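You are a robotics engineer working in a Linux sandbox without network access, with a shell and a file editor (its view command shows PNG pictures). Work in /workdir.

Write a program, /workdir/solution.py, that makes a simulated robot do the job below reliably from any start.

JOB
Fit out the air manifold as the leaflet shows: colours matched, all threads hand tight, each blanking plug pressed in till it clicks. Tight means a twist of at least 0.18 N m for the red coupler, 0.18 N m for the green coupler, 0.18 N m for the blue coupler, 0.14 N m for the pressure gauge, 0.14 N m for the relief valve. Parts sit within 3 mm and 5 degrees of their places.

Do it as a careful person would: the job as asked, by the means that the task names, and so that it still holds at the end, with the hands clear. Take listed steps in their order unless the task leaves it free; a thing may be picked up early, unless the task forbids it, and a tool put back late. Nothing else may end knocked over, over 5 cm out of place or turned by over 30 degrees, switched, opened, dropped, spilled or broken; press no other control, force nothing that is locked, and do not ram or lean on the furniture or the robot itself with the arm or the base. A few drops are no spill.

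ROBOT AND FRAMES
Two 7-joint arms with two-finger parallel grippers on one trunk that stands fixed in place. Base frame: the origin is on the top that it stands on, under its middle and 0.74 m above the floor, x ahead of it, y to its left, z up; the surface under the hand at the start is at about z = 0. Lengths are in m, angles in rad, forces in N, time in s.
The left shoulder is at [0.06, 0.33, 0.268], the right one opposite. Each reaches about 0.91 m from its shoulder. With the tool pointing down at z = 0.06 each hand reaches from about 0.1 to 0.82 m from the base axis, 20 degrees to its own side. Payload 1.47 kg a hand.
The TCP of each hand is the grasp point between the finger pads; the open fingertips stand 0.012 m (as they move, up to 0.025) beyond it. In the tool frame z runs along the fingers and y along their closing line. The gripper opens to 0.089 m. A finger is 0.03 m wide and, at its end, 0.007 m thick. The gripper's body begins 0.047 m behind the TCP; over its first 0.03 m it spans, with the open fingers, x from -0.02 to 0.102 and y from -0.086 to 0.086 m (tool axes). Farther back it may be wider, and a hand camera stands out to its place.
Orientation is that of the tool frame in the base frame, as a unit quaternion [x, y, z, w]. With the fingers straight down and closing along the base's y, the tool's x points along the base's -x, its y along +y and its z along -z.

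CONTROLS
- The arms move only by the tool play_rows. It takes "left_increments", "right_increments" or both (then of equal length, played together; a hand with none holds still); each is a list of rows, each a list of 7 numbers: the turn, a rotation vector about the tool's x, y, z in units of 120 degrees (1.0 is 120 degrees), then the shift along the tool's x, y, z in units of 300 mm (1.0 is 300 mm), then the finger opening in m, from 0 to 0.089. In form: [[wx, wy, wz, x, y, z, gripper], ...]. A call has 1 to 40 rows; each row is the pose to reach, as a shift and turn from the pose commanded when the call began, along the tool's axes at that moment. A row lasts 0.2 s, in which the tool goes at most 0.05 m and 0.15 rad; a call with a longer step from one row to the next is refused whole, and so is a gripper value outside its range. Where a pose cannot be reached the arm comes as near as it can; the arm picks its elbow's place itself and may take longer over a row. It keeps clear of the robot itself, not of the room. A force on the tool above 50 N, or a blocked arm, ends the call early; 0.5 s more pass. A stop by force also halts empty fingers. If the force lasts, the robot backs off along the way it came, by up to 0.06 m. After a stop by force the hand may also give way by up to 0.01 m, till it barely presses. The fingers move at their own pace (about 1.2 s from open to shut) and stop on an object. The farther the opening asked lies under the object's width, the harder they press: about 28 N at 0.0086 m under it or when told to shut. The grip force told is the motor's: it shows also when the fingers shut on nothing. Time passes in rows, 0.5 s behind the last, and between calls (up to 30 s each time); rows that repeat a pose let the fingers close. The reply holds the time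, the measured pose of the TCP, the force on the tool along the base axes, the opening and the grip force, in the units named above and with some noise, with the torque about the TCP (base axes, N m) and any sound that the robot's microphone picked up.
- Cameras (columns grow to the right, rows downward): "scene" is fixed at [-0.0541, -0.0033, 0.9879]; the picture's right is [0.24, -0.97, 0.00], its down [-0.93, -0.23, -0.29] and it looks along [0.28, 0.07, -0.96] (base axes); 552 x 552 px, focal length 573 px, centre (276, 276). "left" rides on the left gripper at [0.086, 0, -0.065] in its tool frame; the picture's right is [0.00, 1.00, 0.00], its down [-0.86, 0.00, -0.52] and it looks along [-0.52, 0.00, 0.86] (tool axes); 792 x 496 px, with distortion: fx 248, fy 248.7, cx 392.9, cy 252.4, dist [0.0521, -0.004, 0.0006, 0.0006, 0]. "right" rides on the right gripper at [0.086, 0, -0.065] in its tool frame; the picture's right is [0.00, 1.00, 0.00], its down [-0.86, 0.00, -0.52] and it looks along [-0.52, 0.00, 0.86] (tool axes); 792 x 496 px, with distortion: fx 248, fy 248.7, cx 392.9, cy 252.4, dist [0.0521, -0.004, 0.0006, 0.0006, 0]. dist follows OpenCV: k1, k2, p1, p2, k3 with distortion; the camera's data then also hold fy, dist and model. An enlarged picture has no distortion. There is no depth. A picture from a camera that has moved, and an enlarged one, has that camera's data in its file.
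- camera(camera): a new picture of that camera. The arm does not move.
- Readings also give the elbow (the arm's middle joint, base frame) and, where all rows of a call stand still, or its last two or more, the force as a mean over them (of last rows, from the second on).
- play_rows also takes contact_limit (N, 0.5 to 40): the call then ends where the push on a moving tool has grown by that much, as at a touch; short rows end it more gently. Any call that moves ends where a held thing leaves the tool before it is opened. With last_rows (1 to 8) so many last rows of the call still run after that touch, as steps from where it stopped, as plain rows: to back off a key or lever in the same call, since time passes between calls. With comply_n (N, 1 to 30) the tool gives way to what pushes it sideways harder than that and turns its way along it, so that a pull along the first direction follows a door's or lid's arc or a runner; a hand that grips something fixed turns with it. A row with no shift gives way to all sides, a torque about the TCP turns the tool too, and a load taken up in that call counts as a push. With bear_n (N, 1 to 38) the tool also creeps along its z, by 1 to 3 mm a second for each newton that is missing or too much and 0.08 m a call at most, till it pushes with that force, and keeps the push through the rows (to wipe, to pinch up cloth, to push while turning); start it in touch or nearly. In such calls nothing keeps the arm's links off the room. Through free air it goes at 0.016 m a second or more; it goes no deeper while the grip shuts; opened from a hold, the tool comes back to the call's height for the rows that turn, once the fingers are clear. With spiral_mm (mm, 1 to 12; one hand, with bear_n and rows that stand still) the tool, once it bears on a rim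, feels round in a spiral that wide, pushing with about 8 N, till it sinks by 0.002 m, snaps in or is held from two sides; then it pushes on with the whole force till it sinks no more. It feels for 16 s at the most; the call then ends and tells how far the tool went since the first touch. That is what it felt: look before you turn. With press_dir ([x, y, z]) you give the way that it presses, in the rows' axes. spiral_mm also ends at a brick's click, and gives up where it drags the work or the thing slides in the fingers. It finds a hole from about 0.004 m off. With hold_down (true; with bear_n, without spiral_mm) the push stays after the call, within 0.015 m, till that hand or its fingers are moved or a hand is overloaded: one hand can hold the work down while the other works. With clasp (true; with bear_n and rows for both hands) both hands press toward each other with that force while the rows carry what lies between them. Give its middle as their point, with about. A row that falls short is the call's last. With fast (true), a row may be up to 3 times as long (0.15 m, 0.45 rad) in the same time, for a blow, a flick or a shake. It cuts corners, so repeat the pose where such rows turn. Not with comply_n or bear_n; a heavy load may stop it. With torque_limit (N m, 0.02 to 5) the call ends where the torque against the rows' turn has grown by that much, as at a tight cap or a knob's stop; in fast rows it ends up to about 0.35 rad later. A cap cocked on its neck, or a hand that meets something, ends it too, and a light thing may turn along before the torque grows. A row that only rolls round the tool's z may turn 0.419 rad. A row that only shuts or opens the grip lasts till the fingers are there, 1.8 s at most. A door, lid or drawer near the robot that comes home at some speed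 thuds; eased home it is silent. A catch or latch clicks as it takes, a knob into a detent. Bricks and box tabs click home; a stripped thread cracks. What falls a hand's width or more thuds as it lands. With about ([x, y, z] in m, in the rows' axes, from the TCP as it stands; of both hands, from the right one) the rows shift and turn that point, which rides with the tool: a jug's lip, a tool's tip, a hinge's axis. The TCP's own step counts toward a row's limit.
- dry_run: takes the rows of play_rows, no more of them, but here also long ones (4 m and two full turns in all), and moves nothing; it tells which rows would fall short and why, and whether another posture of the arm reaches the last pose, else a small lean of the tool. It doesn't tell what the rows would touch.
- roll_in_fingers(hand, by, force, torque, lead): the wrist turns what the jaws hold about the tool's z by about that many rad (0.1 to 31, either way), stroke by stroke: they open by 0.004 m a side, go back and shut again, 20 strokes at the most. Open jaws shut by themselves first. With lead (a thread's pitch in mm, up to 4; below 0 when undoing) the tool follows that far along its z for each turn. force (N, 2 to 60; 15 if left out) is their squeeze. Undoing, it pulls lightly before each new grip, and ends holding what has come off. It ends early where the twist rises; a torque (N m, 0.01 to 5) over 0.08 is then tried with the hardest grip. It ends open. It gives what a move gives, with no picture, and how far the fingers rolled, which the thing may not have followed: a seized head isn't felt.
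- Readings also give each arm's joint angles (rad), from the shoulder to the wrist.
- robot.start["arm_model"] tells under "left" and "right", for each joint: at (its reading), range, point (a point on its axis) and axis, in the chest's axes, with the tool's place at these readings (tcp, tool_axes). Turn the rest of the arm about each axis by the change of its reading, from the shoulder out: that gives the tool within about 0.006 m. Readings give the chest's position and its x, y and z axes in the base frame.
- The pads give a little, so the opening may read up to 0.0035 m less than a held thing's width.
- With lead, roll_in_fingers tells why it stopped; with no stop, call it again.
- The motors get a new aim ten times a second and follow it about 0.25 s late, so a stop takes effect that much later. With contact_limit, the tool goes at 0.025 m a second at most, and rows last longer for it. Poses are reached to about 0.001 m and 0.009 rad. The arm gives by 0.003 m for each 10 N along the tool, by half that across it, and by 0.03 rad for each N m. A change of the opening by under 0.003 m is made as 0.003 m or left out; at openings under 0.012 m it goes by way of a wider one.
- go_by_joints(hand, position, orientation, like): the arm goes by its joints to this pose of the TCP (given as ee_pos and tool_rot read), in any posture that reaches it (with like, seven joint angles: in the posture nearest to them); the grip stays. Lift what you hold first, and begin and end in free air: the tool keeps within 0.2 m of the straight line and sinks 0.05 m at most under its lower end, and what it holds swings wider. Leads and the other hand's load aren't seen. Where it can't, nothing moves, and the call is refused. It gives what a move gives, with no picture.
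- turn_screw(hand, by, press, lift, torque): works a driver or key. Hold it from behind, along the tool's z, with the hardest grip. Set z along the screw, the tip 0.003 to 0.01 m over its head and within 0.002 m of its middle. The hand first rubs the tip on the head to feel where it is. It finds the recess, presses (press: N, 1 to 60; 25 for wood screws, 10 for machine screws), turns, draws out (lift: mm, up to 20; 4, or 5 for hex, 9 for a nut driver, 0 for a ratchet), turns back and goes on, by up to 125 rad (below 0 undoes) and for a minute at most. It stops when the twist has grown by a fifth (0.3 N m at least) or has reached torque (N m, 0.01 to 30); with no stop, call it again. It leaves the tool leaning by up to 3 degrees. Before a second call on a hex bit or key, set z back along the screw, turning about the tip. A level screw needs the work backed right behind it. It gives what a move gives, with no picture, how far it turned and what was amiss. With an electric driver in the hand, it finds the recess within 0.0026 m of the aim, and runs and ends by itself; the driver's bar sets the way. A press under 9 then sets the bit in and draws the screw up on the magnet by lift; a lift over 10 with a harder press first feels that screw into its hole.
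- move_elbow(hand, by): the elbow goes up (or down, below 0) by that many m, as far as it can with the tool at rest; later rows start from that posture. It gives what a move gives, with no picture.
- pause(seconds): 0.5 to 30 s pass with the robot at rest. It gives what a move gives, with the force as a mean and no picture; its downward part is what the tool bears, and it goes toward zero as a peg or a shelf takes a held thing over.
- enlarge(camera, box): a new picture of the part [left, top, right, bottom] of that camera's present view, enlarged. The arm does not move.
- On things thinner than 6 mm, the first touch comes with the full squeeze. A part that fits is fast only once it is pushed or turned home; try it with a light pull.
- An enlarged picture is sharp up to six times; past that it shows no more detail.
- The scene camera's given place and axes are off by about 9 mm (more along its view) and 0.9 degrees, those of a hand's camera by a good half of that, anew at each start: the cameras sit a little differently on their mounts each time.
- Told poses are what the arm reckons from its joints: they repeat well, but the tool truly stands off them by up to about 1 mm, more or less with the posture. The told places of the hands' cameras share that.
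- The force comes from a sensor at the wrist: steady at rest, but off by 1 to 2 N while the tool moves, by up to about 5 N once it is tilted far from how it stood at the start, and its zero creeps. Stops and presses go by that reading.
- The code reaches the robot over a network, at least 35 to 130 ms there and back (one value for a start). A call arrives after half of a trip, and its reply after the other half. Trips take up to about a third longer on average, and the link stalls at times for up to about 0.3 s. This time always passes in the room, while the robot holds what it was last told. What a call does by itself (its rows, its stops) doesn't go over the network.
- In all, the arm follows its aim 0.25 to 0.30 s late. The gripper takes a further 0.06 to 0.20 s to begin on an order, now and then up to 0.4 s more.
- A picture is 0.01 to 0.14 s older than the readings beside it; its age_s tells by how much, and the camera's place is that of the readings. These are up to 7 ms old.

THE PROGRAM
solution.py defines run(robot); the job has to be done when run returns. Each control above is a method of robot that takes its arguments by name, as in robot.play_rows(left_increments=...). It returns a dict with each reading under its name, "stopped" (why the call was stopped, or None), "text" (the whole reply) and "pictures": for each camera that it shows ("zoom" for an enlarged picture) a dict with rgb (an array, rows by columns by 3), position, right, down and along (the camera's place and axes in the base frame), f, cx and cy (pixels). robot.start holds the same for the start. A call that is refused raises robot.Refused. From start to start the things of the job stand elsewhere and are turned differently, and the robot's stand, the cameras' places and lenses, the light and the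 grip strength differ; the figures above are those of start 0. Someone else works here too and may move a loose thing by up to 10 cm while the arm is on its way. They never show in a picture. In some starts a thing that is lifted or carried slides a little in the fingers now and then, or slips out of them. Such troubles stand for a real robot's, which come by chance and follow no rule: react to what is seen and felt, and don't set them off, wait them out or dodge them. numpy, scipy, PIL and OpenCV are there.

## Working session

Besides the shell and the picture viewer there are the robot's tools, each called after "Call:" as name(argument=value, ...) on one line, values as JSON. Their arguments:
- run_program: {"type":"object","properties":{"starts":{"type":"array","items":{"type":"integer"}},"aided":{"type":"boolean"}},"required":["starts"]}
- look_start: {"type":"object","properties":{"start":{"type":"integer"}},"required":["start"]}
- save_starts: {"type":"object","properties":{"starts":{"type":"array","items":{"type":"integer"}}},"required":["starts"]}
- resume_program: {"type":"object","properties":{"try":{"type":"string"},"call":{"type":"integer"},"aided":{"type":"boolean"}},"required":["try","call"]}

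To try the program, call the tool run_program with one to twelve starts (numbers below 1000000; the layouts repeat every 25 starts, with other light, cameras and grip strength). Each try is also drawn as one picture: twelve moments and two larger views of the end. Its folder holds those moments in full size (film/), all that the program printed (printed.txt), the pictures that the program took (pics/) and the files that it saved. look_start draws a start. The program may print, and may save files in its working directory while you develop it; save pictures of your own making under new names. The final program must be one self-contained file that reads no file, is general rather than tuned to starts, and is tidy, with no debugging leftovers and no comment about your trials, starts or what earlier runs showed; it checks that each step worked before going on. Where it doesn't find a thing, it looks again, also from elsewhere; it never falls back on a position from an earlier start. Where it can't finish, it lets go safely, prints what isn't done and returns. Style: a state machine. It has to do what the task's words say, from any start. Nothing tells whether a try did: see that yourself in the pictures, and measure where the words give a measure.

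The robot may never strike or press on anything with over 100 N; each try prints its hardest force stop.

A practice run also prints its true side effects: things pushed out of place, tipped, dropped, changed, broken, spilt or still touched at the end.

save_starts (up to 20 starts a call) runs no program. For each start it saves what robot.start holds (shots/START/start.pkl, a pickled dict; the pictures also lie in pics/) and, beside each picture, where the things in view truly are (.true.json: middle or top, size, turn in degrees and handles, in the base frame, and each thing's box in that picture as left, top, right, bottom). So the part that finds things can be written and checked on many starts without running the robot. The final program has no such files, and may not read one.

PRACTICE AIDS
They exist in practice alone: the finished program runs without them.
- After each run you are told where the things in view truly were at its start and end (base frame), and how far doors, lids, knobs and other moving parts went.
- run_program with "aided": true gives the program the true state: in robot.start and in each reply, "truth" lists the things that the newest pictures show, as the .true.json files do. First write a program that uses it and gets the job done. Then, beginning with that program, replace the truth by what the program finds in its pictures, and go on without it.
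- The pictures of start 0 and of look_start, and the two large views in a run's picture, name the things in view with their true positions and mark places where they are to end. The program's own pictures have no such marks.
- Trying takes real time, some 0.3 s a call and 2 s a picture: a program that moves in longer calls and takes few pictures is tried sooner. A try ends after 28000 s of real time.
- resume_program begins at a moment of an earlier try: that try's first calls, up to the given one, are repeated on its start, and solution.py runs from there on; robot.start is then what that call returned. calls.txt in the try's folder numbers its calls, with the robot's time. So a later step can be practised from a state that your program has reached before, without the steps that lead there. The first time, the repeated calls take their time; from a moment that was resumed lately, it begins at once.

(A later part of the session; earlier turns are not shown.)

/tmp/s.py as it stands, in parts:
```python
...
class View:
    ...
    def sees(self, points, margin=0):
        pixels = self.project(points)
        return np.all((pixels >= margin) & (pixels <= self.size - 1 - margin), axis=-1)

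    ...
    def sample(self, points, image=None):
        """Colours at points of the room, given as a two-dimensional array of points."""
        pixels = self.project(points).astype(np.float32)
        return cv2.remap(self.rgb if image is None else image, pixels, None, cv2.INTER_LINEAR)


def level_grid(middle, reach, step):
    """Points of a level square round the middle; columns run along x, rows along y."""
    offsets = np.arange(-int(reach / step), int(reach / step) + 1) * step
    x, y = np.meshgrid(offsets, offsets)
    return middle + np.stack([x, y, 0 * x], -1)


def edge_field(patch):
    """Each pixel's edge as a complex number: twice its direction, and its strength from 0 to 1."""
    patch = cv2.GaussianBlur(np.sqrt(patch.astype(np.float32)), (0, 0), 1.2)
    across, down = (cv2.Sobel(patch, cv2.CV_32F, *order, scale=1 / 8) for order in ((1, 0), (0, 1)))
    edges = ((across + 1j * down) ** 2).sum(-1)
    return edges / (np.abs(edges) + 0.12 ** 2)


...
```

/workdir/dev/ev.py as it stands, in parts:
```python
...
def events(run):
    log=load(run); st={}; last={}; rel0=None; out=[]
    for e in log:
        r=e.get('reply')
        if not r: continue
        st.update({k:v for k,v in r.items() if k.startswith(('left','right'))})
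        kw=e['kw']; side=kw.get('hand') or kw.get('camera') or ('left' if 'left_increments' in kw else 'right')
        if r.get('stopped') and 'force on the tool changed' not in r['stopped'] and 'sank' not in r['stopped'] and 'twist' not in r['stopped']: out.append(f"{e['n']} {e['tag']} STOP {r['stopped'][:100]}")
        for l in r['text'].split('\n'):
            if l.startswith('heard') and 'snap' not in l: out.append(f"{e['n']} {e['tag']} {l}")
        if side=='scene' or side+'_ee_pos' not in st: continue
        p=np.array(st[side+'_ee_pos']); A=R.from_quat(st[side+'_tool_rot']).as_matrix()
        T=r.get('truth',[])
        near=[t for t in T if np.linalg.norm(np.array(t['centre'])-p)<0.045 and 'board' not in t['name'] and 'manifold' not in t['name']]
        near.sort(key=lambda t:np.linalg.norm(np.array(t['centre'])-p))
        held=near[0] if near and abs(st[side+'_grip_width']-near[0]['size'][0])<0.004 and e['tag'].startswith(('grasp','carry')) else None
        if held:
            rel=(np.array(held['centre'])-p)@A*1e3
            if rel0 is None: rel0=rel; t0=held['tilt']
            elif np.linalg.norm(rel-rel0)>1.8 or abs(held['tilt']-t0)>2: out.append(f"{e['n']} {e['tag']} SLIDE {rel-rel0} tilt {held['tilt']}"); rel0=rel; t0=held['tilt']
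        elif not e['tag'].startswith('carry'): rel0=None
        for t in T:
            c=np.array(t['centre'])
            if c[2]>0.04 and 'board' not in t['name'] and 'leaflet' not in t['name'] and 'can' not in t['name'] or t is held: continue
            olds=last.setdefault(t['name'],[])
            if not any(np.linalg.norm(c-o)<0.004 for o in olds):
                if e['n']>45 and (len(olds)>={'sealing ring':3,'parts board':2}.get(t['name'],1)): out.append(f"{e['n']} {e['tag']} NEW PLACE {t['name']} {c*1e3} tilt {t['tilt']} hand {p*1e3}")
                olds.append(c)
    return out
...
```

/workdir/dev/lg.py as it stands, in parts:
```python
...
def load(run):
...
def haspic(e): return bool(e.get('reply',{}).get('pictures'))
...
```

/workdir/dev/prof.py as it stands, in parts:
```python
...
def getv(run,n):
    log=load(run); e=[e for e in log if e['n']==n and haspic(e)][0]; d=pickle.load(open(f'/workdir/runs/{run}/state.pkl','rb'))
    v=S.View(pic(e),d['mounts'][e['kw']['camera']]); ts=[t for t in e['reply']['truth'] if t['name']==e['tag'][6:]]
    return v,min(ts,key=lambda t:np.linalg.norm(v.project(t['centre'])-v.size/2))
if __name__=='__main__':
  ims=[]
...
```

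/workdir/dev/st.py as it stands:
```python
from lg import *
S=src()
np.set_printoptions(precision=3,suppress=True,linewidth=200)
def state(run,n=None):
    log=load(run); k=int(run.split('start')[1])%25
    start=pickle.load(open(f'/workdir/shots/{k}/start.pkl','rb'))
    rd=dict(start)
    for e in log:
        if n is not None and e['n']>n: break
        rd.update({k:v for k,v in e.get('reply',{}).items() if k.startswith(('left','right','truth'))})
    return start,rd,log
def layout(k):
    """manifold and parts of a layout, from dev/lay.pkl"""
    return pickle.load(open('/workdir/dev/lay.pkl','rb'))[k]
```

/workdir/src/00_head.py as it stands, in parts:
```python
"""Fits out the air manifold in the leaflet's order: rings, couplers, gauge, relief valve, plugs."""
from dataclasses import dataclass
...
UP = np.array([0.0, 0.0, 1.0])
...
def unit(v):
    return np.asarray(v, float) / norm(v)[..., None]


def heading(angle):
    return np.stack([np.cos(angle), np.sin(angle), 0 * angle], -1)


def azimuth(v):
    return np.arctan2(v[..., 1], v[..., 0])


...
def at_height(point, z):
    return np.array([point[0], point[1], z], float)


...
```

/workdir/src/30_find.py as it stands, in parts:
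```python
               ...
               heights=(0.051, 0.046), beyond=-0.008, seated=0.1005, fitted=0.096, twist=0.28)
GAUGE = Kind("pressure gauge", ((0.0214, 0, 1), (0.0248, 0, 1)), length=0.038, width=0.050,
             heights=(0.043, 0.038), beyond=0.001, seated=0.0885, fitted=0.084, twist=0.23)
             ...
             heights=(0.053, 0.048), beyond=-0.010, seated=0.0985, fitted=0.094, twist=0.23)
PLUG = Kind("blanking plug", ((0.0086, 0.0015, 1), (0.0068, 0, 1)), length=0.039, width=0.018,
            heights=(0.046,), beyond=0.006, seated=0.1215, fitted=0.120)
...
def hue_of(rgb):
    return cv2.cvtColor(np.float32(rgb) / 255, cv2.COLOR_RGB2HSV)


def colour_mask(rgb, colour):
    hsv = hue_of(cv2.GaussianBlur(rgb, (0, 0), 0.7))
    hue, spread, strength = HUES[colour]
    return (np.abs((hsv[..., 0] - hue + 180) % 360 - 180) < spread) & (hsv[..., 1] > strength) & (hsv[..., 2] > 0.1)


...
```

View /workdir/v/a.png

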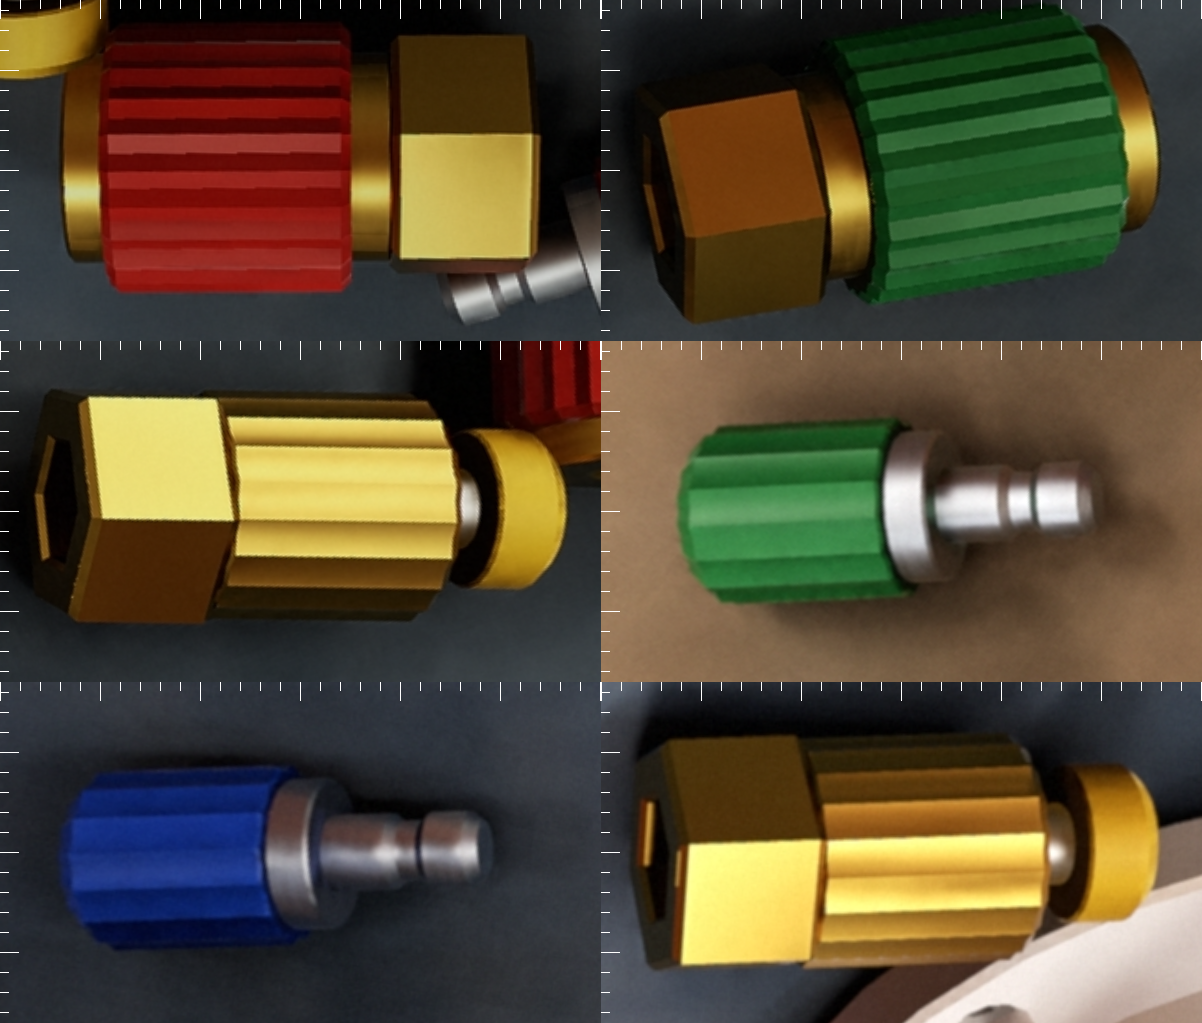

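```bash
cd /workdir/dev && cat > shape.py <<'E'
from prof import *
from sol import norm, unit, heading, azimuth, at_height, UP, level_grid, edge_field, hue_of, colour_mask
import time
# from the top down: length, radius, bore radius (mm), material
PROFILES = {
 'sealing ring': ((4, 11.9, 6.8, 'pale'),),
 'coupler': ((4, 10.3, 4.2, 'brass'), (24, 13.4, 0, 'own'), (4, 10.3, 0, 'brass'), (14, 11.3, 6.5, 'brass')),
 'pressure gauge': ((4, 24.8, 21.4, 'pale'), (14, 24, 0, 'black'), (20, 10.5, 6.5, 'brass')),
 'relief valve': ((8, 8, 0, 'brass'), (4, 4, 0, 'pale'), (22, 11.2, 0, 'brass'), (14, 11.3, 6.5, 'brass')),
 'blanking plug': ((20, 8.9, 0, 'own'), (4, 7.5, 0, 'pale'), (15, 3.7, 0, 'pale')),
}
SHADES = np.array([[(k * 5 % 7) * 40, (k * 3 % 5) * 60, (k % 3) * 120] for k in range(16)], np.uint8)

def material_mask(rgb, material):
    if material in S.HUES: return colour_mask(rgb, material)
    hue, strength, light = np.moveaxis(hue_of(cv2.GaussianBlur(rgb, (0, 0), 0.7)), -1, 0)
    if material == 'brass': return (hue > 15) & (hue < 70) & (strength + (hue - 30) / 60 > 0.68)
    if material == 'black': return light < 0.2
    return (strength < 0.3) & (light > 0.35)

def outline(profile, middle, axis, eye, step, half):
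    """The part's faces as seen from the eye, drawn on the level plane through its middle; each has its number."""
    across = unit(np.cross(axis, UP if abs(axis[2]) < 0.99 else np.eye(3)[0]))
    spokes = heading(np.linspace(0, 2 * np.pi, 36, endpoint=False))[:, :2] @ [across, np.cross(axis, across)]
    ends = np.cumsum([0] + [p[0] for p in profile]) / 1000
    ends = ends[-1] / 2 - ends
    def circle(height, radius):
        points = middle + height * axis + radius / 1000 * spokes
        flat = eye + (points - eye) * (middle[2] - eye[2]) / (points[:, 2:] - eye[2])
        return np.int32(16 * ((flat - middle)[:, :2] / step + half))
    faces = np.zeros((2 * half + 1,) * 2, np.uint8)
    from_top = (eye - middle) @ axis > 0
    for k in range(len(profile))[::-1 if from_top else 1]:
        _, radius, bore, _ = profile[k]
        near, far = ends[k:k + 2][::1 if from_top else -1]
        cv2.fillConvexPoly(faces, cv2.convexHull(np.vstack([circle(near, radius), circle(far, radius)])), 3 * k + 1, shift=4)
        cv2.fillConvexPoly(faces, circle(near, radius), 3 * k + 2, shift=4)
        if bore: cv2.fillConvexPoly(faces, circle(near, bore), 3 * k + 3, shift=4)
    return faces

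class Patch:
    def __init__(s, view, profile, colour, near, reach, step):
        s.view, s.profile, s.near, s.step = view, profile, near, step
        s.half = int(0.036 / step)
        grid = level_grid(near, reach + s.half * step + 1e-9, step); rgb = view.sample(grid); seen = view.sees(grid, 4)
        s.grid = grid[s.half:-s.half, s.half:-s.half]
        e = edge_field(rgb) * seen
        s.materials = sorted({p[3] for p in profile})
        s.maps = np.float32(np.dstack([e.real, e.imag] + [material_mask(rgb, colour if m == 'own' else m) for m in s.materials]))
    def scores(s, axis, parts=False):
        faces = outline(s.profile, s.near, axis, s.view.position, s.step, s.half)
        e = edge_field(SHADES[faces]); e /= np.abs(e).sum()
        kinds = np.array([-1] + [m for p in s.profile for m in (s.materials.index(p[3]),) * 2 + (-1,)])[faces]
        area = (kinds >= 0).sum()
        k = np.float32(np.dstack([e.real, e.imag] + [(kinds == i) * 0.5 / area for i in range(len(s.materials))]))
        out = [cv2.matchTemplate(s.maps[..., i].copy(), k[..., i].copy(), cv2.TM_CCORR) for i in range(k.shape[2])]
        return (out[0] + out[1], sum(out[2:])) if parts else sum(out)

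def axis_of(tilt, az): return np.sin(tilt) * heading(np.array(az)) + np.cos(tilt) * UP
def rest(profile, tilt):
    ends = np.cumsum([0] + [p[0] for p in profile]); ends = ends - ends[-1] / 2
    return max(p[1] * abs(np.sin(tilt)) + e * np.cos(tilt) for k, p in enumerate(profile) for e in ends[k:k + 2]) / 1000
TILTS = {'sealing ring': (0, .45, .9, 1.57), 'pressure gauge': (0, .98, 1.57, np.pi)}
def coarse(views, name, colour, near, reach, step=0.0008):
    profile = PROFILES[name]; best = []
    for tilt in TILTS.get(name, (0, 1.57, np.pi)):
        ps = [Patch(v, profile, colour, at_height(near, 0.003 + rest(profile, tilt)), reach, step) for v in views]
        for az in np.arange(0, 2 * np.pi, np.pi / 15) if np.sin(tilt) > .01 else [0.]:
            sc = np.mean([p.scores(axis_of(tilt, az)) for p in ps], 0); k = np.unravel_index(sc.argmax(), sc.shape)
            best.append((sc[k], tilt, az, ps[0].grid[k]))
    best.sort(key=lambda b: -b[0]); return best
def refine(views, name, colour, tilt, az, middle, step=0.0003):
    profile = PROFILES[name]
    def score(axis, middle):
        ps = [Patch(v, profile, colour, middle, 0.004, step) for v in views]
        sc = np.mean([p.scores(axis) for p in ps], 0); k = np.unravel_index(sc.argmax(), sc.shape)
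        return sc[k], axis, ps[0].grid[k]
    best = score(axis_of(tilt, az), middle); sight = unit(np.mean([v.position for v in views], 0) - middle); n = 1
    for size in (4, 2, 1):
        while True:
            _, axis, middle = best
            a = unit(np.cross(axis, UP if abs(axis[2]) < 0.99 else np.eye(3)[0]))
            tries = [score(unit(axis + s * 0.03 * size * d), middle) for d in (a, np.cross(a, axis)) for s in (-1, 1)]
            tries += [score(axis, middle + s * 0.0008 * size * sight) for s in (-1, 1)]; n += 6
            t = max(tries, key=lambda t: t[0])
            if t[0] <= best[0] + 1e-3: break
            best = t
    return best + (n,)
def kind_of(t): return [k for k in PROFILES if k in t['name']][0], next((c for c in S.COLOURS if c in t['name']), None)
if __name__ == '__main__':
    for run in sys.argv[1:]:
        log = load(run); ns = [e['n'] for e in log if e['tag'].startswith('close') and haspic(e)]
        for a, b in zip(ns[::2], ns[1::2]):
            (v1, t), (v2, _) = getv(run, a), getv(run, b); name, colour = kind_of(t); c = np.array(t['centre']); t0 = time.time()
            cs = coarse([v1, v2], name, colour, c + [0.005, -0.004, 0], 0.02); s, tilt, az, m = cs[0]; t1 = time.time()
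            rival = max(x[0] for x in cs if axis_of(*x[1:3]) @ axis_of(tilt, az) < 0.7)
            s2, axis, m2, n = refine([v1, v2], name, colour, tilt, az, m)
            print(a, t['name'][:14].ljust(14), f"true tilt {t['tilt']:3} yaw {(t['yaw']+90)%180:4.0f} | coarse {s:.2f} rival {rival:.2f} tilt {np.degrees(tilt):3.0f} | fine {s2:.2f} tilt {np.degrees(np.arccos(axis[2])):4.0f} az {np.degrees(azimuth(axis))%180:4.0f} err", ((m2 - c) * 1e3).round(1), f'{t1-t0:.1f}s {time.time()-t1:.1f}s', flush=True)
E
export OMP_NUM_THREADS=1; (python3 shape.py 024_start25 > /tmp/a.txt 2>&1 & python3 shape.py 024_start35 024_start29 > /tmp/b.txt 2>&1; wait); cat /tmp/a.txt /tmp/b.txt
```

```text
280 sealing ring   true tilt  90 yaw  100 | coarse 0.81 rival 0.81 tilt  90 | fine 0.92 tilt   92 az  101 err [-0.3 -0.1 -1.3] 0.9s 3.3s
287 sealing ring   true tilt 180 yaw  101 | coarse 1.34 rival 1.07 tilt   0 | fine 1.38 tilt    3 az    0 err [ 0.2  0.5 -0.1] 0.9s 2.6s
294 sealing ring   true tilt   0 yaw   71 | coarse 1.32 rival 1.09 tilt   0 | fine 1.35 tilt    2 az    0 err [ 0.3 -0.1 -0.5] 0.8s 2.6s
301 red coupler    true tilt  90 yaw   85 | coarse 0.93 rival 0.64 tilt  90 | fine 1.06 tilt   90 az   84 err [-0.1  0.5 -2.2] 0.5s 3.2s
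308 red blanking p true tilt  90 yaw  125 | coarse 0.81 rival 0.71 tilt  90 | fine 0.96 tilt   93 az  127 err [ 0.6 -0.4 -1.7] 0.3s 3.9s
315 green coupler  true tilt 180 yaw   44 | coarse 1.01 rival 0.87 tilt 180 | fine 1.06 tilt  180 az    0 err [ 0.1  0.3 -1. ] 0.4s 2.7s
322 green blanking true tilt  90 yaw   35 | coarse 0.95 rival 0.65 tilt  90 | fine 0.98 tilt   93 az   34 err [ 1.  -0.8 -2.1] 0.4s 3.6s
329 blue coupler   true tilt  90 yaw   82 | coarse 0.99 rival 0.70 tilt  90 | fine 1.08 tilt   87 az   81 err [ 0.9 -1.  -1.8] 0.4s 4.7s
336 blue blanking  true tilt  90 yaw   86 | coarse 0.82 rival 0.63 tilt  90 | fine 0.95 tilt   88 az   86 err [ 0.4 -1.3 -1.7] 0.6s 5.3s
343 pressure gauge true tilt  56 yaw  155 | coarse 0.99 rival 0.67 tilt  56 | fine 1.15 tilt   55 az  166 err [ 0.7 -0.7 -0.7] 0.9s 4.5s
350 relief valve   true tilt  91 yaw  139 | coarse 0.82 rival 0.65 tilt  90 | fine 1.06 tilt   88 az  135 err [-0.9 -1.1 -2.4] 0.5s 5.3s
278 sealing ring   true tilt   0 yaw  144 | coarse 1.26 rival 0.96 tilt   0 | fine 1.37 tilt    0 az    0 err [-0.  -0.3 -1.6] 1.1s 3.1s
286 sealing ring   true tilt 164 yaw  124 | coarse 1.18 rival 0.87 tilt   0 | fine 1.30 tilt   14 az   68 err [ 0.9  0.2 -1.5] 1.2s 5.9s
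293 sealing ring   true tilt  43 yaw  179 | coarse 1.11 rival 1.02 tilt  52 | fine 1.16 tilt   46 az   12 err [-0.2 -1.6 -1.2] 1.1s 3.2s
300 red coupler    true tilt  90 yaw   79 | coarse 0.83 rival 0.57 tilt  90 | fine 1.05 tilt   92 az   77 err [ 0.7  0.2 -2.2] 0.4s 4.1s
307 red blanking p true tilt  90 yaw   60 | coarse 0.83 rival 0.53 tilt  90 | fine 0.94 tilt   93 az   62 err [ 0.7 -0.5 -1.7] 0.4s 3.9s
314 green coupler  true tilt  90 yaw  124 | coarse 0.89 rival 0.55 tilt  90 | fine 1.10 tilt   92 az  123 err [ 0.3 -1.  -3. ] 0.4s 4.8s
323 green blanking true tilt  90 yaw  165 | coarse 0.83 rival 0.60 tilt  90 | fine 0.97 tilt   90 az  165 err [ 0.3 -0.9 -2.7] 0.5s 4.3s
330 blue coupler   true tilt   0 yaw    9 | coarse 1.03 rival 0.88 tilt   0 | fine 1.05 tilt    0 az    0 err [-0.3 -0.8 -1.2] 0.4s 2.7s
337 blue blanking  true tilt  90 yaw  177 | coarse 0.81 rival 0.52 tilt  90 | fine 0.98 tilt   90 az  177 err [-0.4 -0.7 -1.7] 0.6s 4.3s
345 pressure gauge true tilt 180 yaw  109 | coarse 1.13 rival 0.58 tilt 180 | fine 1.09 tilt  178 az    0 err [ 1.4 -0.3 -1.6] 1.2s 5.8s
352 relief valve   true tilt  91 yaw  166 | coarse 0.93 rival 0.68 tilt  90 | fine 1.07 tilt   90 az  168 err [ 0.2  0.6 -2.3] 0.6s 4.1s
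257 sealing ring   true tilt   0 yaw  168 | coarse 1.07 rival 0.90 tilt   0 | fine 1.28 tilt    3 az    0 err [ 1.   1.9 -1.5] 1.2s 3.7s
264 sealing ring   true tilt  24 yaw    1 | coarse 1.17 rival 1.04 tilt  26 | fine 1.24 tilt   26 az   12 err [-0.   0.3  0.5] 0.8s 2.1s
271 sealing ring   true tilt   0 yaw  145 | coarse 1.21 rival 1.17 tilt  26 | fine 1.33 tilt    1 az   52 err [ 0.7  1.4 -1.2] 0.8s 6.2s
278 red coupler    true tilt   0 yaw  167 | coarse 1.06 rival 0.92 tilt   0 | fine 1.09 tilt    0 az    0 err [-1.1  0.2 -2. ] 0.3s 1.6s
285 red blanking p true tilt   0 yaw  154 | coarse 1.03 rival 0.59 tilt   0 | fine 1.10 tilt    3 az    0 err [-1.7  0.4 -2.9] 0.6s 5.4s
293 green coupler  true tilt  90 yaw   94 | coarse 0.91 rival 0.60 tilt  90 | fine 1.09 tilt   92 az   94 err [-1.1  0.  -2.2] 0.4s 4.6s
301 green blanking true tilt   0 yaw  173 | coarse 0.80 rival 0.50 tilt   0 | fine 1.03 tilt    2 az   90 err [ 1.2  0.8 -4.4] 0.6s 5.6s
308 blue coupler   true tilt  90 yaw  112 | coarse 0.97 rival 0.74 tilt  90 | fine 1.08 tilt   92 az  111 err [ 0.4  0.7 -1.8] 0.7s 3.8s
315 blue blanking  true tilt  90 yaw  175 | coarse 0.93 rival 0.69 tilt  90 | fine 1.00 tilt   92 az  175 err [ 1.3  1.6 -2.1] 0.4s 2.9s
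322 relief valve   true tilt   0 yaw  166 | coarse 1.08 rival 0.86 tilt   0 | fine 1.16 tilt    0 az    0 err [ 1.4  1.7 -2.8] 0.4s 2.3s
```

```bash
cd /workdir; wc -l src/*.py dev/*.py; cat src/00_head.py src/10_kin.py src/20_view.py
```

```text
    46 src/00_head.py
    88 src/10_kin.py
    50 src/20_view.py
    67 src/25_rims.py
   211 src/30_find.py
   198 src/40_plan.py
   168 src/50_arm.py
    20 src/55_calib.py
   345 src/60_job.py
    72 dev/base.py
    28 dev/body.py
    19 dev/calls.py
    23 dev/cam.py
    44 dev/d1.py
    17 dev/e1.py
    28 dev/e10.py
    13 dev/e11.py
    14 dev/e12.py
    39 dev/e13.py
    21 dev/e2.py
    20 dev/e3.py
    23 dev/e4.py
    32 dev/e5.py
    13 dev/e6.py
    26 dev/e7.py
    13 dev/e8.py
    29 dev/e9.py
    36 dev/ev.py
    26 dev/fitbody.py
    25 dev/kin.py
    33 dev/layouts.py
    28 dev/lg.py
    18 dev/m1.py
    14 dev/m2.py
    33 dev/mock.py
    20 dev/prof.py
    12 dev/rf.py
    98 dev/shape.py
    14 dev/sheet.py
    15 dev/showbody.py
    14 dev/st.py
     8 dev/t1.py
    40 dev/t2.py
    18 dev/t3.py
    13 dev/tr.py
    18 dev/trace.py
    28 dev/wrap.py
    41 dev/xlib.py
  2219 total
"""Fits out the air manifold in the leaflet's order: rings, couplers, gauge, relief valve, plugs."""
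from dataclasses import dataclass
from enum import Enum, auto
from itertools import compress, product

import cv2
import numpy as np
from scipy.ndimage import gaussian_filter1d
from scipy.optimize import least_squares
from scipy.spatial.transform import Rotation

UP = np.array([0.0, 0.0, 1.0])
SIDES = ("left", "right")


class Setback(Exception):
    """A step did not work; the state machine looks again and decides how to go on."""


def norm(v):
    return np.linalg.norm(v, axis=-1)


def unit(v):
    return np.asarray(v, float) / norm(v)[..., None]


def heading(angle):
    return np.stack([np.cos(angle), np.sin(angle), 0 * angle], -1)


def azimuth(v):
    return np.arctan2(v[..., 1], v[..., 0])


def wrap(angle):
    return (angle + np.pi) % (2 * np.pi) - np.pi


def at_height(point, z):
    return np.array([point[0], point[1], z], float)


def tool_down(yaw, lean=0.0):
    """Tool axes with the fingers down and the camera toward yaw; a positive lean raises the camera."""
    return Rotation.from_euler("ZY", [yaw, -lean]).as_matrix() @ np.diag([1.0, -1.0, -1.0])


# ---------------------------------------------------------------- the robot's shape

FOLDED = np.array([0, 0, 0, np.pi, 0, 0, 0.0])
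# Balls that cover the right arm when folded: link, x, y, z from its foot, radius.
ARM_BALLS = np.array([
    [0, 0, 0, -.01, .063], [0, 0, 0, .04, .047], [0, 0, 0, .065, .047], [0, 0, 0, .09, .047],
    [0, 0, 0, .115, .047], [0, 0, 0, .14, .047], [1, 0, 0, .165, .043], [1, 0, 0, .19, .043],
    [1, 0, 0, .215, .041], [1, 0, 0, .24, .041], [1, 0, 0, .267, .058], [1, 0, .04, .267, .047],
    [2, 0, .08, .267, .05], [2, 0, .08, .32, .05], [2, 0, .04, .37, .05], [2, 0, 0, .37, .052],
    [2, 0, 0, .42, .048], [3, 0, 0, .47, .047], [3, .02, 0, .52, .047], [3, .052, 0, .56, .055],
    [4, .052, -.07, .56, .052], [4, .09, -.07, .51, .043], [4, .13, -.04, .47, .045],
    [4, .13, 0, .47, .048], [4, .13, 0, .41, .04], [5, .13, 0, .36, .04], [5, .13, -.035, .315, .03],
    [5, .13, -.065, .27, .03], [5, .13, -.05, .218, .045], [6, .13, .02, .218, .045],
    [6, .206, 0, .218, .039], [6, .206, 0, .185, .033], [6, .206, 0, .16, .033]])
# Balls that cover the right hand: x, y, z in the tool frame, radius, share of the opening added to y.
HAND_BALLS = np.array([
    [0, 0, -.16, .037, 0], [-.035, -.008, -.144, .012, 0], [-.032, .008, -.086, .025, 0],
    [0, .012, -.125, .03, 0], [0, -.012, -.125, .03, 0], [0, .02, -.09, .029, 0],
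    [0, -.02, -.09, .029, 0], [0, .02, -.068, .026, 0], [0, -.02, -.068, .026, 0],
    [.055, 0, -.095, .012, 0], [.086, 0, -.067, .021, 0], [0, .022, -.05, .022, .5],
    [0, -.022, -.05, .022, -.5], [0, .008, -.015, .015, .5], [0, -.008, -.015, .015, -.5],
    [0, .002, .009, .01, .5], [0, -.002, .009, .01, -.5]])
FINGER_BALLS = 4
SHOULDER_SWEEP = np.array([0, 0, 0.28, 0.128])
# Balls that cover the camera mast between the arms: x, y, z, radius.
MAST_BALLS = np.array(
    [[0, 0, .02, .05], [0, 0, .06, .04]]
    + [[x, y, .102, .014] for x in (.058, .035, .01, -.02, -.05, -.08) for y in (-.015, .015)]
    + [[-.18 * h, 0, .115 + h, .022] for h in np.arange(0, .7, .035)])


class Chain:
    """Kinematics of one arm; every method takes a batch of joint vectors."""

    def __init__(self, start, side):
        model, chest = start["arm_model"][side], np.array(start["chest position"])
        self.zero, self.limits = np.array(model["at"]), np.array(model["range"])
        self.points, self.axes = np.array(model["point"]) + chest, unit(model["axis"])
        self.tcp = np.array(model["tcp"]) + chest
        self.tool = Rotation.from_matrix(np.array(model["tool_axes"]).T).as_matrix()
        self.foot = at_height(self.points[0], 0)
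        self.mirror = np.array([1, -1 if side == "left" else 1, 1])
        links = ARM_BALLS[:, 0].astype(int)
        turns, shifts = self.frames(FOLDED)
        centres = ARM_BALLS[:, 1:4] * self.mirror + self.foot
        self.ball_places = np.einsum("kji,kj->ki", turns[0, links], centres - shifts[0, links])
        self.links = np.r_[links, np.full(len(HAND_BALLS), 7)]
        self.radii = np.r_[ARM_BALLS[:, 4], HAND_BALLS[:, 3]]

    def frames(self, joints):
        joints = np.atleast_2d(joints)
        turns, shifts = [np.tile(np.eye(3), (len(joints), 1, 1))], [np.zeros((len(joints), 3))]
        for axis, point, angle in zip(self.axes, self.points, (joints - self.zero).T):
            turn = Rotation.from_rotvec(np.outer(angle, axis)).as_matrix()
            shifts.append(shifts[-1] + np.einsum("nij,nj->ni", turns[-1], point - turn @ point))
            turns.append(turns[-1] @ turn)
        return np.stack(turns, 1), np.stack(shifts, 1)

    def pose(self, joints):
        turns, shifts = self.frames(joints)
        return turns[:, 7] @ self.tcp + shifts[:, 7], turns[:, 7] @ self.tool

    def balls(self, joints, opening):
        turns, shifts = self.frames(joints)
        links = self.links[:len(ARM_BALLS)]
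        arm = np.einsum("nkij,kj->nki", turns[:, links], self.ball_places) + shifts[:, links]
        hand = (HAND_BALLS[:, :3] + np.outer(HAND_BALLS[:, 4], [0, opening, 0])) * self.mirror
        hand = hand @ self.tool.T + self.tcp
        return np.concatenate([arm, np.einsum("nij,kj->nki", turns[:, 7], hand) + shifts[:, 7:]], 1)

    def solve(self, position, axes, joints, rounds=30):
        """Moves the joints by least change to the tool pose; returns them and which got there."""
        joints = np.array(np.atleast_2d(joints), float)
        for _ in range(rounds):
            turns, shifts = self.frames(joints)
            tcp = turns[:, 7] @ self.tcp + shifts[:, 7]
            twist = Rotation.from_matrix(axes @ (turns[:, 7] @ self.tool).transpose(0, 2, 1))
            error = np.concatenate([position - tcp, 0.3 * twist.as_rotvec()], 1)
            spin = np.einsum("nkij,kj->nki", turns[:, :7], self.axes)
            pivot = np.einsum("nkij,kj->nki", turns[:, :7], self.points) + shifts[:, :7]
            jac = np.concatenate([np.cross(spin, tcp[:, None] - pivot), 0.3 * spin], 2)
            gram = jac.transpose(0, 2, 1) @ jac + 1e-4 * np.eye(6)
            step = (jac @ np.linalg.solve(gram, error[..., None]))[..., 0]
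            joints += step * np.minimum(1, 0.4 / (np.abs(step).max(1, keepdims=True) + 1e-9))
            joints[:, :6] = np.clip(joints[:, :6], *(self.limits[:6] + [0.02, -0.02]).T)
        return joints, norm(error) < 5e-4


# ---------------------------------------------------------------- pictures

class View:
    """One picture with its camera; mount is the camera's shift and turn from its told place."""

    def __init__(self, picture, mount=np.zeros(6)):
        self.rgb = np.asarray(picture["rgb"])
        axes = np.column_stack([picture["right"], picture["down"], picture["along"]])
        self.told = np.array(picture["position"], float), Rotation.from_matrix(axes).as_matrix()
        self.focus = np.array([picture["f"], picture.get("fy", picture["f"])])
        self.centre = np.array([picture["cx"], picture["cy"]]) - 0.5
        self.dist = np.array(picture.get("dist", np.zeros(5)), float)
        self.size = np.array(self.rgb.shape[1::-1])
        self.set_mount(mount)

    def set_mount(self, mount):
        position, axes = self.told
        self.position = position + axes @ mount[:3]
        self.axes = axes @ Rotation.from_rotvec(mount[3:]).as_matrix()

    def project(self, points):
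        local = (np.asarray(points, float) - self.position) @ self.axes
        depth = np.maximum(local[..., 2], 0.35 * norm(local))
        x, y = local[..., 0] / depth, local[..., 1] / depth
        k1, k2, p1, p2, k3 = self.dist
        r2 = x * x + y * y
        gain = 1 + r2 * (k1 + r2 * (k2 + r2 * k3))
        bent = np.stack([x * gain + 2 * p1 * x * y + p2 * (r2 + 2 * x * x),
                         y * gain + p1 * (r2 + 2 * y * y) + 2 * p2 * x * y], -1)
        return np.where(local[..., 2:] >= depth[..., None], bent * self.focus + self.centre, -1e3)

    def sees(self, points, margin=0):
        pixels = self.project(points)
        return np.all((pixels >= margin) & (pixels <= self.size - 1 - margin), axis=-1)

    def rays(self, pixels):
        flat = (np.asarray(pixels, float).reshape(-1, 1, 2) - self.centre) / self.focus
        flat = cv2.undistortPoints(flat, np.eye(3), self.dist).reshape(np.shape(pixels))
        return unit(np.concatenate([flat, np.ones(flat.shape[:-1] + (1,))], -1) @ self.axes.T)

    def on_plane(self, pixels, z):
        rays = self.rays(pixels)
        return self.position + rays * (z - self.position[2]) / np.minimum(rays[..., 2:], -1e-3)

    def sample(self, points, image=None):
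        """Colours at points of the room, given as a two-dimensional array of points."""
        pixels = self.project(points).astype(np.float32)
        return cv2.remap(self.rgb if image is None else image, pixels, None, cv2.INTER_LINEAR)
```

```bash
cd /workdir; cat src/25_rims.py src/30_find.py
```

```text
def level_grid(middle, reach, step):
    """Points of a level square round the middle; columns run along x, rows along y."""
    offsets = np.arange(-int(reach / step), int(reach / step) + 1) * step
    x, y = np.meshgrid(offsets, offsets)
    return middle + np.stack([x, y, 0 * x], -1)


def edge_field(patch):
    """Each pixel's edge as a complex number: twice its direction, and its strength from 0 to 1."""
    patch = cv2.GaussianBlur(np.sqrt(patch.astype(np.float32)), (0, 0), 1.2)
    across, down = (cv2.Sobel(patch, cv2.CV_32F, *order, scale=1 / 8) for order in ((1, 0), (0, 1)))
    edges = ((across + 1j * down) ** 2).sum(-1)
    return edges / (np.abs(edges) + 0.12 ** 2)


def rim_scores(view, rims, near, reach, step):
    """How well level circles (radius, depth under the top, share seen) fit round each point."""
    seen = []
    for radius, depth, share in rims:
        scale = (view.position[2] - near[2]) / (view.position[2] - near[2] + depth)
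        facing = azimuth(view.position - near)
        angles = facing + share * np.linspace(-np.pi, np.pi, int(720 * share), endpoint=False)
        places = (view.position - near) * (1 - scale) + radius * scale * heading(angles)
        seen.append((places[:, :2] / step, angles))
    places, angles = (np.concatenate(parts) for parts in zip(*seen))
    half = int(np.abs(places).max()) + 2
    kernel = np.zeros((2 * half + 1,) * 2, complex)
    np.add.at(kernel, tuple(np.round(places + half).astype(int).T[::-1]), np.exp(2j * angles) / len(angles))
    grid = level_grid(near, reach + half * step, step)
    edges = edge_field(view.sample(grid)) * view.sees(grid, margin=4)
    scores = sum(cv2.filter2D(np.float32(part(edges)), -1, np.float32(part(kernel))) for part in (np.real, np.imag))
    return scores[half:-half, half:-half], grid[half:-half, half:-half]


def fit_rim(view, middle, radius, band):
    """Fits a level circle to the edge within band of the given one: middle, radius, share that fits."""
    angles = np.linspace(0, 2 * np.pi, 96, endpoint=False)
    spokes = heading(angles)
    for width in (band, 0.6 * band):
        offsets = np.linspace(-2 * width, 2 * width, 81)
        colours = np.sqrt(view.sample(middle + spokes[:, None] * (radius + offsets)[:, None]).astype(float))
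        slope = norm(gaussian_filter1d(gaussian_filter1d(colours, 0.7, 0, mode="wrap"), 3, 1, order=1))
        slope *= np.exp(-0.5 * (offsets / width) ** 2)
        found, weights = offsets[slope.argmax(1)], np.minimum(1, slope.max(1) / np.median(slope.max(1) + 1e-9))
        design = np.c_[spokes[:, :2], np.ones(len(spokes))]
        misfit = np.zeros(len(found))
        for _ in range(8):
            trust = weights / np.hypot(1, misfit / (0.2 * band))
            change = np.linalg.lstsq(design * trust[:, None], found * trust, rcond=None)[0]
            misfit = found - design @ change
        middle, radius = middle + np.r_[change[:2], 0], radius + change[2]
    return middle, radius, np.mean(np.abs(misfit) < 0.3 * band)


def find_rims(view, rims, near, reach, least=0.55):
    """The middle of the top that shows these circles, within reach of a point at its height, or None."""
    if view is None:
        return None
    radius = rims[0][0]
    step = max(0.00015, 0.6 * norm(view.position - near) / view.focus[0], radius / 70)
    scores, grid = rim_scores(view, rims, near, reach, step)
    best = np.unravel_index(scores.argmax(), scores.shape)
    if scores[best] < least:
        return None
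    return fit_rim(view, grid[best], radius, max(0.0005, 2.5 * step))[0]


# ---------------------------------------------------------------- the things of the job

COLOURS = ("red", "green", "blue")
HUES = {"red": (0, 13, 0.45), "green": (132, 40, 0.25), "blue": (228, 20, 0.42), "yellow": (50, 13, 0.4)}
BOARD_TOP, MANIFOLD_TOP, COLLAR_TOP = 0.005, 0.042, 0.046
TAG_OFFSET = 0.0165
PORTS = {"gauge": 0.135, "red": 0.062, "green": 0.0, "blue": -0.062, "valve": -0.125}
STUD_TOPS = {"gauge": 0.055, "red": 0.059, "green": 0.059, "blue": 0.059, "valve": 0.055}
STUD_RIMS = ((0.0053, 0, 1), (0.0062, 0.001, 0.4))
THREAD_PITCH_MM = 1.337
CELL = 0.14


@dataclass(frozen=True)
class Kind:
    """A sort of part. Heights are those of its top; rims are the circles that its top shows."""
    name: str
    rims: tuple
    length: float
    width: float
    heights: tuple
    beyond: float
    seated: float
    fitted: float
    twist: float = 0.0


RING = Kind("sealing ring", ((0.0068, 0, 1), (0.0119, 0, 1)), length=0.004, width=0.024,
            heights=(0.017, 0.009, 0.004), beyond=0.0185, seated=0.050, fitted=0.050)
COUPLER = Kind("coupler", ((0.0103, 0, 1), (0.0042, 0.001, 1)), length=0.046, width=0.027,
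               heights=(0.051, 0.046), beyond=-0.008, seated=0.1005, fitted=0.096, twist=0.28)
GAUGE = Kind("pressure gauge", ((0.0214, 0, 1), (0.0248, 0, 1)), length=0.038, width=0.050,
             heights=(0.043, 0.038), beyond=0.001, seated=0.0885, fitted=0.084, twist=0.23)
VALVE = Kind("relief valve", ((0.008, 0.001, 1), (0.0066, 0, 1)), length=0.048, width=0.024,
             heights=(0.053, 0.048), beyond=-0.010, seated=0.0985, fitted=0.094, twist=0.23)
PLUG = Kind("blanking plug", ((0.0086, 0.0015, 1), (0.0068, 0, 1)), length=0.039, width=0.018,
            heights=(0.046,), beyond=0.006, seated=0.1215, fitted=0.120)
KINDS = (GAUGE, COUPLER, VALVE, RING, PLUG)


@dataclass(eq=False)
class Part:
    kind: Kind
    colour: str
    top: np.ndarray


@dataclass(eq=False)
class Step:
    """One part to be fitted to one port."""
    kind: Kind
    port: str
    done: bool = False
    setbacks: int = 0

    @property
    def colour(self):
        return self.port if self.kind in (COUPLER, PLUG) else None

    def __str__(self):
        return f"{self.kind.name} on the {self.port} port"


@dataclass
class Manifold:
    """Where the manifold lies: its middle stud at table height, and the way to its inlet."""
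    middle: np.ndarray
    along: np.ndarray

    @property
    def back(self):
        return np.cross(self.along, UP)

    def stud(self, port):
        return at_height(self.middle + PORTS[port] * self.along, STUD_TOPS[port])

    def covers(self, point):
        offset = point - self.middle
        return -0.155 < offset @ self.along < 0.205 and abs(offset @ self.back) < 0.025


class Bench:
    """What is known of the things on the table."""

    def __init__(self):
        self.manifold = None
        self.loose = []
        self.port_tops = dict(STUD_TOPS)

    def note(self, part):
        """Enters a part that was seen, in place of its earlier sighting and of what stood there."""
        def is_outdated(old):
            same = (old.kind, old.colour) == (part.kind, part.colour) and part.kind is not RING
            return same or norm((old.top - part.top)[:2]) < 0.018
        self.loose = [old for old in self.loose if not is_outdated(old)] + [part]

    def forget(self, part):
        self.loose = [other for other in self.loose if other is not part]

    def parts_for(self, step):
        return [part for part in self.loose if (part.kind, part.colour) == (step.kind, step.colour)]

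    def depth(self, points):
        """How far points lie behind the manifold, toward the leaflet and the wall."""
        if self.manifold is None:
            return points[..., 0] - 0.2
        return (points - self.manifold.middle) @ self.manifold.back

    def room_to_wall(self, points):
        return 0.44 - self.depth(points)

    def room_to_leaflet(self, points):
        """Distance from the strip along the wall in which the leaflet leans and tall things stand."""
        return np.maximum((0.14 + 0.73 * points[..., 2] - self.depth(points)) / 1.24, points[..., 2] - 0.29)

    def obstacles(self, skip=None):
        """Balls that cover the manifold and the parts, without those that stand at skip."""
        if self.manifold is None:
            return np.zeros((0, 4))
        balls = [[*(self.manifold.middle + along * self.manifold.along)[:2], 0.019, 0.022]
                 for along in np.arange(-0.13, 0.2, 0.015)]
        posts = [(self.manifold.stud(port), top, 0.025 if port == "gauge" and top > 0.07 else 0.013)
                 for port, top in self.port_tops.items()]
        posts += [(part.top, part.top[2], part.kind.width / 2) for part in self.loose]
        for place, top, radius in posts:
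            if skip is None or norm((place - skip)[:2]) > 0.018:
                balls += [[*place[:2], z, radius] for z in np.arange(top - 0.6 * radius, -radius, -radius)]
        return np.array(balls)


# ---------------------------------------------------------------- finding things

def hue_of(rgb):
    return cv2.cvtColor(np.float32(rgb) / 255, cv2.COLOR_RGB2HSV)


def colour_mask(rgb, colour):
    hsv = hue_of(cv2.GaussianBlur(rgb, (0, 0), 0.7))
    hue, spread, strength = HUES[colour]
    return (np.abs((hsv[..., 0] - hue + 180) % 360 - 180) < spread) & (hsv[..., 1] > strength) & (hsv[..., 2] > 0.1)


def blobs(view, mask, z):
    """Middle and area of each patch of the mask, as if it lay level at this height."""
    count, labels, stats, middles = cv2.connectedComponentsWithStats(mask.astype(np.uint8))
    found = []
    for k in range(1, count):
        if stats[k, cv2.CC_STAT_AREA] >= 6:
            middle, right, below = view.on_plane(middles[k] + [[0, 0], [1, 0], [0, 1]], z)
            found.append((middle, stats[k, cv2.CC_STAT_AREA] * norm(np.cross(right - middle, below - middle))))
    return found


def find_manifold(view):
    """Looks for the red, green and blue tags in a row; gives the manifold or None."""
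    tags = [[middle for middle, area in blobs(view, colour_mask(view.rgb, colour), MANIFOLD_TOP)
             if 1.2e-4 < area < 1.2e-3 and norm(middle) < 0.8] for colour in COLOURS]
    best, least = None, 0.014
    for red, green in product(*tags[:2]):
        if abs(norm(red - green) - PORTS["red"]) > 0.01:
            continue
        for blue in tags[2]:
            misfit = norm(red + blue - 2 * green) + abs(norm(red - blue) - 2 * PORTS["red"])
            along = unit(red - blue)
            if misfit < least and along[1] > 0:
                middle = (red + green + blue) / 3 + TAG_OFFSET * np.cross(along, UP)
                best, least = Manifold(at_height(middle, 0), along), misfit
    return best


def band_colours(view, middle, inner, outer):
    """The picture's colours in a level band between two circles."""
    spokes = heading(np.linspace(0, 2 * np.pi, 48, endpoint=False))
    return view.sample(middle + spokes[:, None] * np.linspace(inner, outer, 6)[:, None])


def identify(view, kind, top):
    """The part whose top was outlined here, or None if the colours are not those of its kind."""
    if kind in (COUPLER, PLUG):
        band = band_colours(view, *((top - 0.004 * UP, 0.0112, 0.0128) if kind is COUPLER else (top, 0.001, 0.006)))
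        shares = {colour: colour_mask(band, colour).mean() for colour in COLOURS}
        colour = max(shares, key=shares.get)
        return Part(kind, colour, top) if shares[colour] > (0.45 if kind is COUPLER else 0.9) else None
    if kind is VALVE:
        fits = colour_mask(band_colours(view, top, 0.001, 0.006), "yellow").mean() > 0.9
    else:
        band = hue_of(band_colours(view, top, *((0.008, 0.011) if kind is RING else (0.005, 0.02))))
        fits = np.median(band[..., 1]) < 0.3 and np.median(band[..., 2]) > 0.25
    return Part(kind, None, top) if fits else None


def overlooks(view, cell):
    """Whether the camera sees all of a square cell of the table, steeply enough."""
    corners = cell + CELL / 2 * np.array([[-1, -1, 0], [-1, 1, 0], [1, -1, 0], [1, 1, 0]])
    return bool(view.sees(corners, margin=3).all() and unit(cell - view.position)[2] < -0.74)


def find_parts(view, middle, reach):
    """The upright parts in a square of the table."""
    found = []
    for kind in KINDS:
        step = 0.0008 if kind is GAUGE else 0.0004
        scores, grid = rim_scores(view, kind.rims, at_height(middle, kind.heights[0]), reach, step)
        peaks = (scores == cv2.dilate(scores, np.ones((25, 25)))) & (scores > (0.45 if kind is PLUG else 0.6))
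        for top in grid[peaks][np.argsort(-scores[peaks])]:
            if all(norm((top - other.top)[:2]) > other.kind.width / 2 + 0.008 for other in found):
                part = identify(view, kind, top)
                found += [part] if part else []
    return found
```

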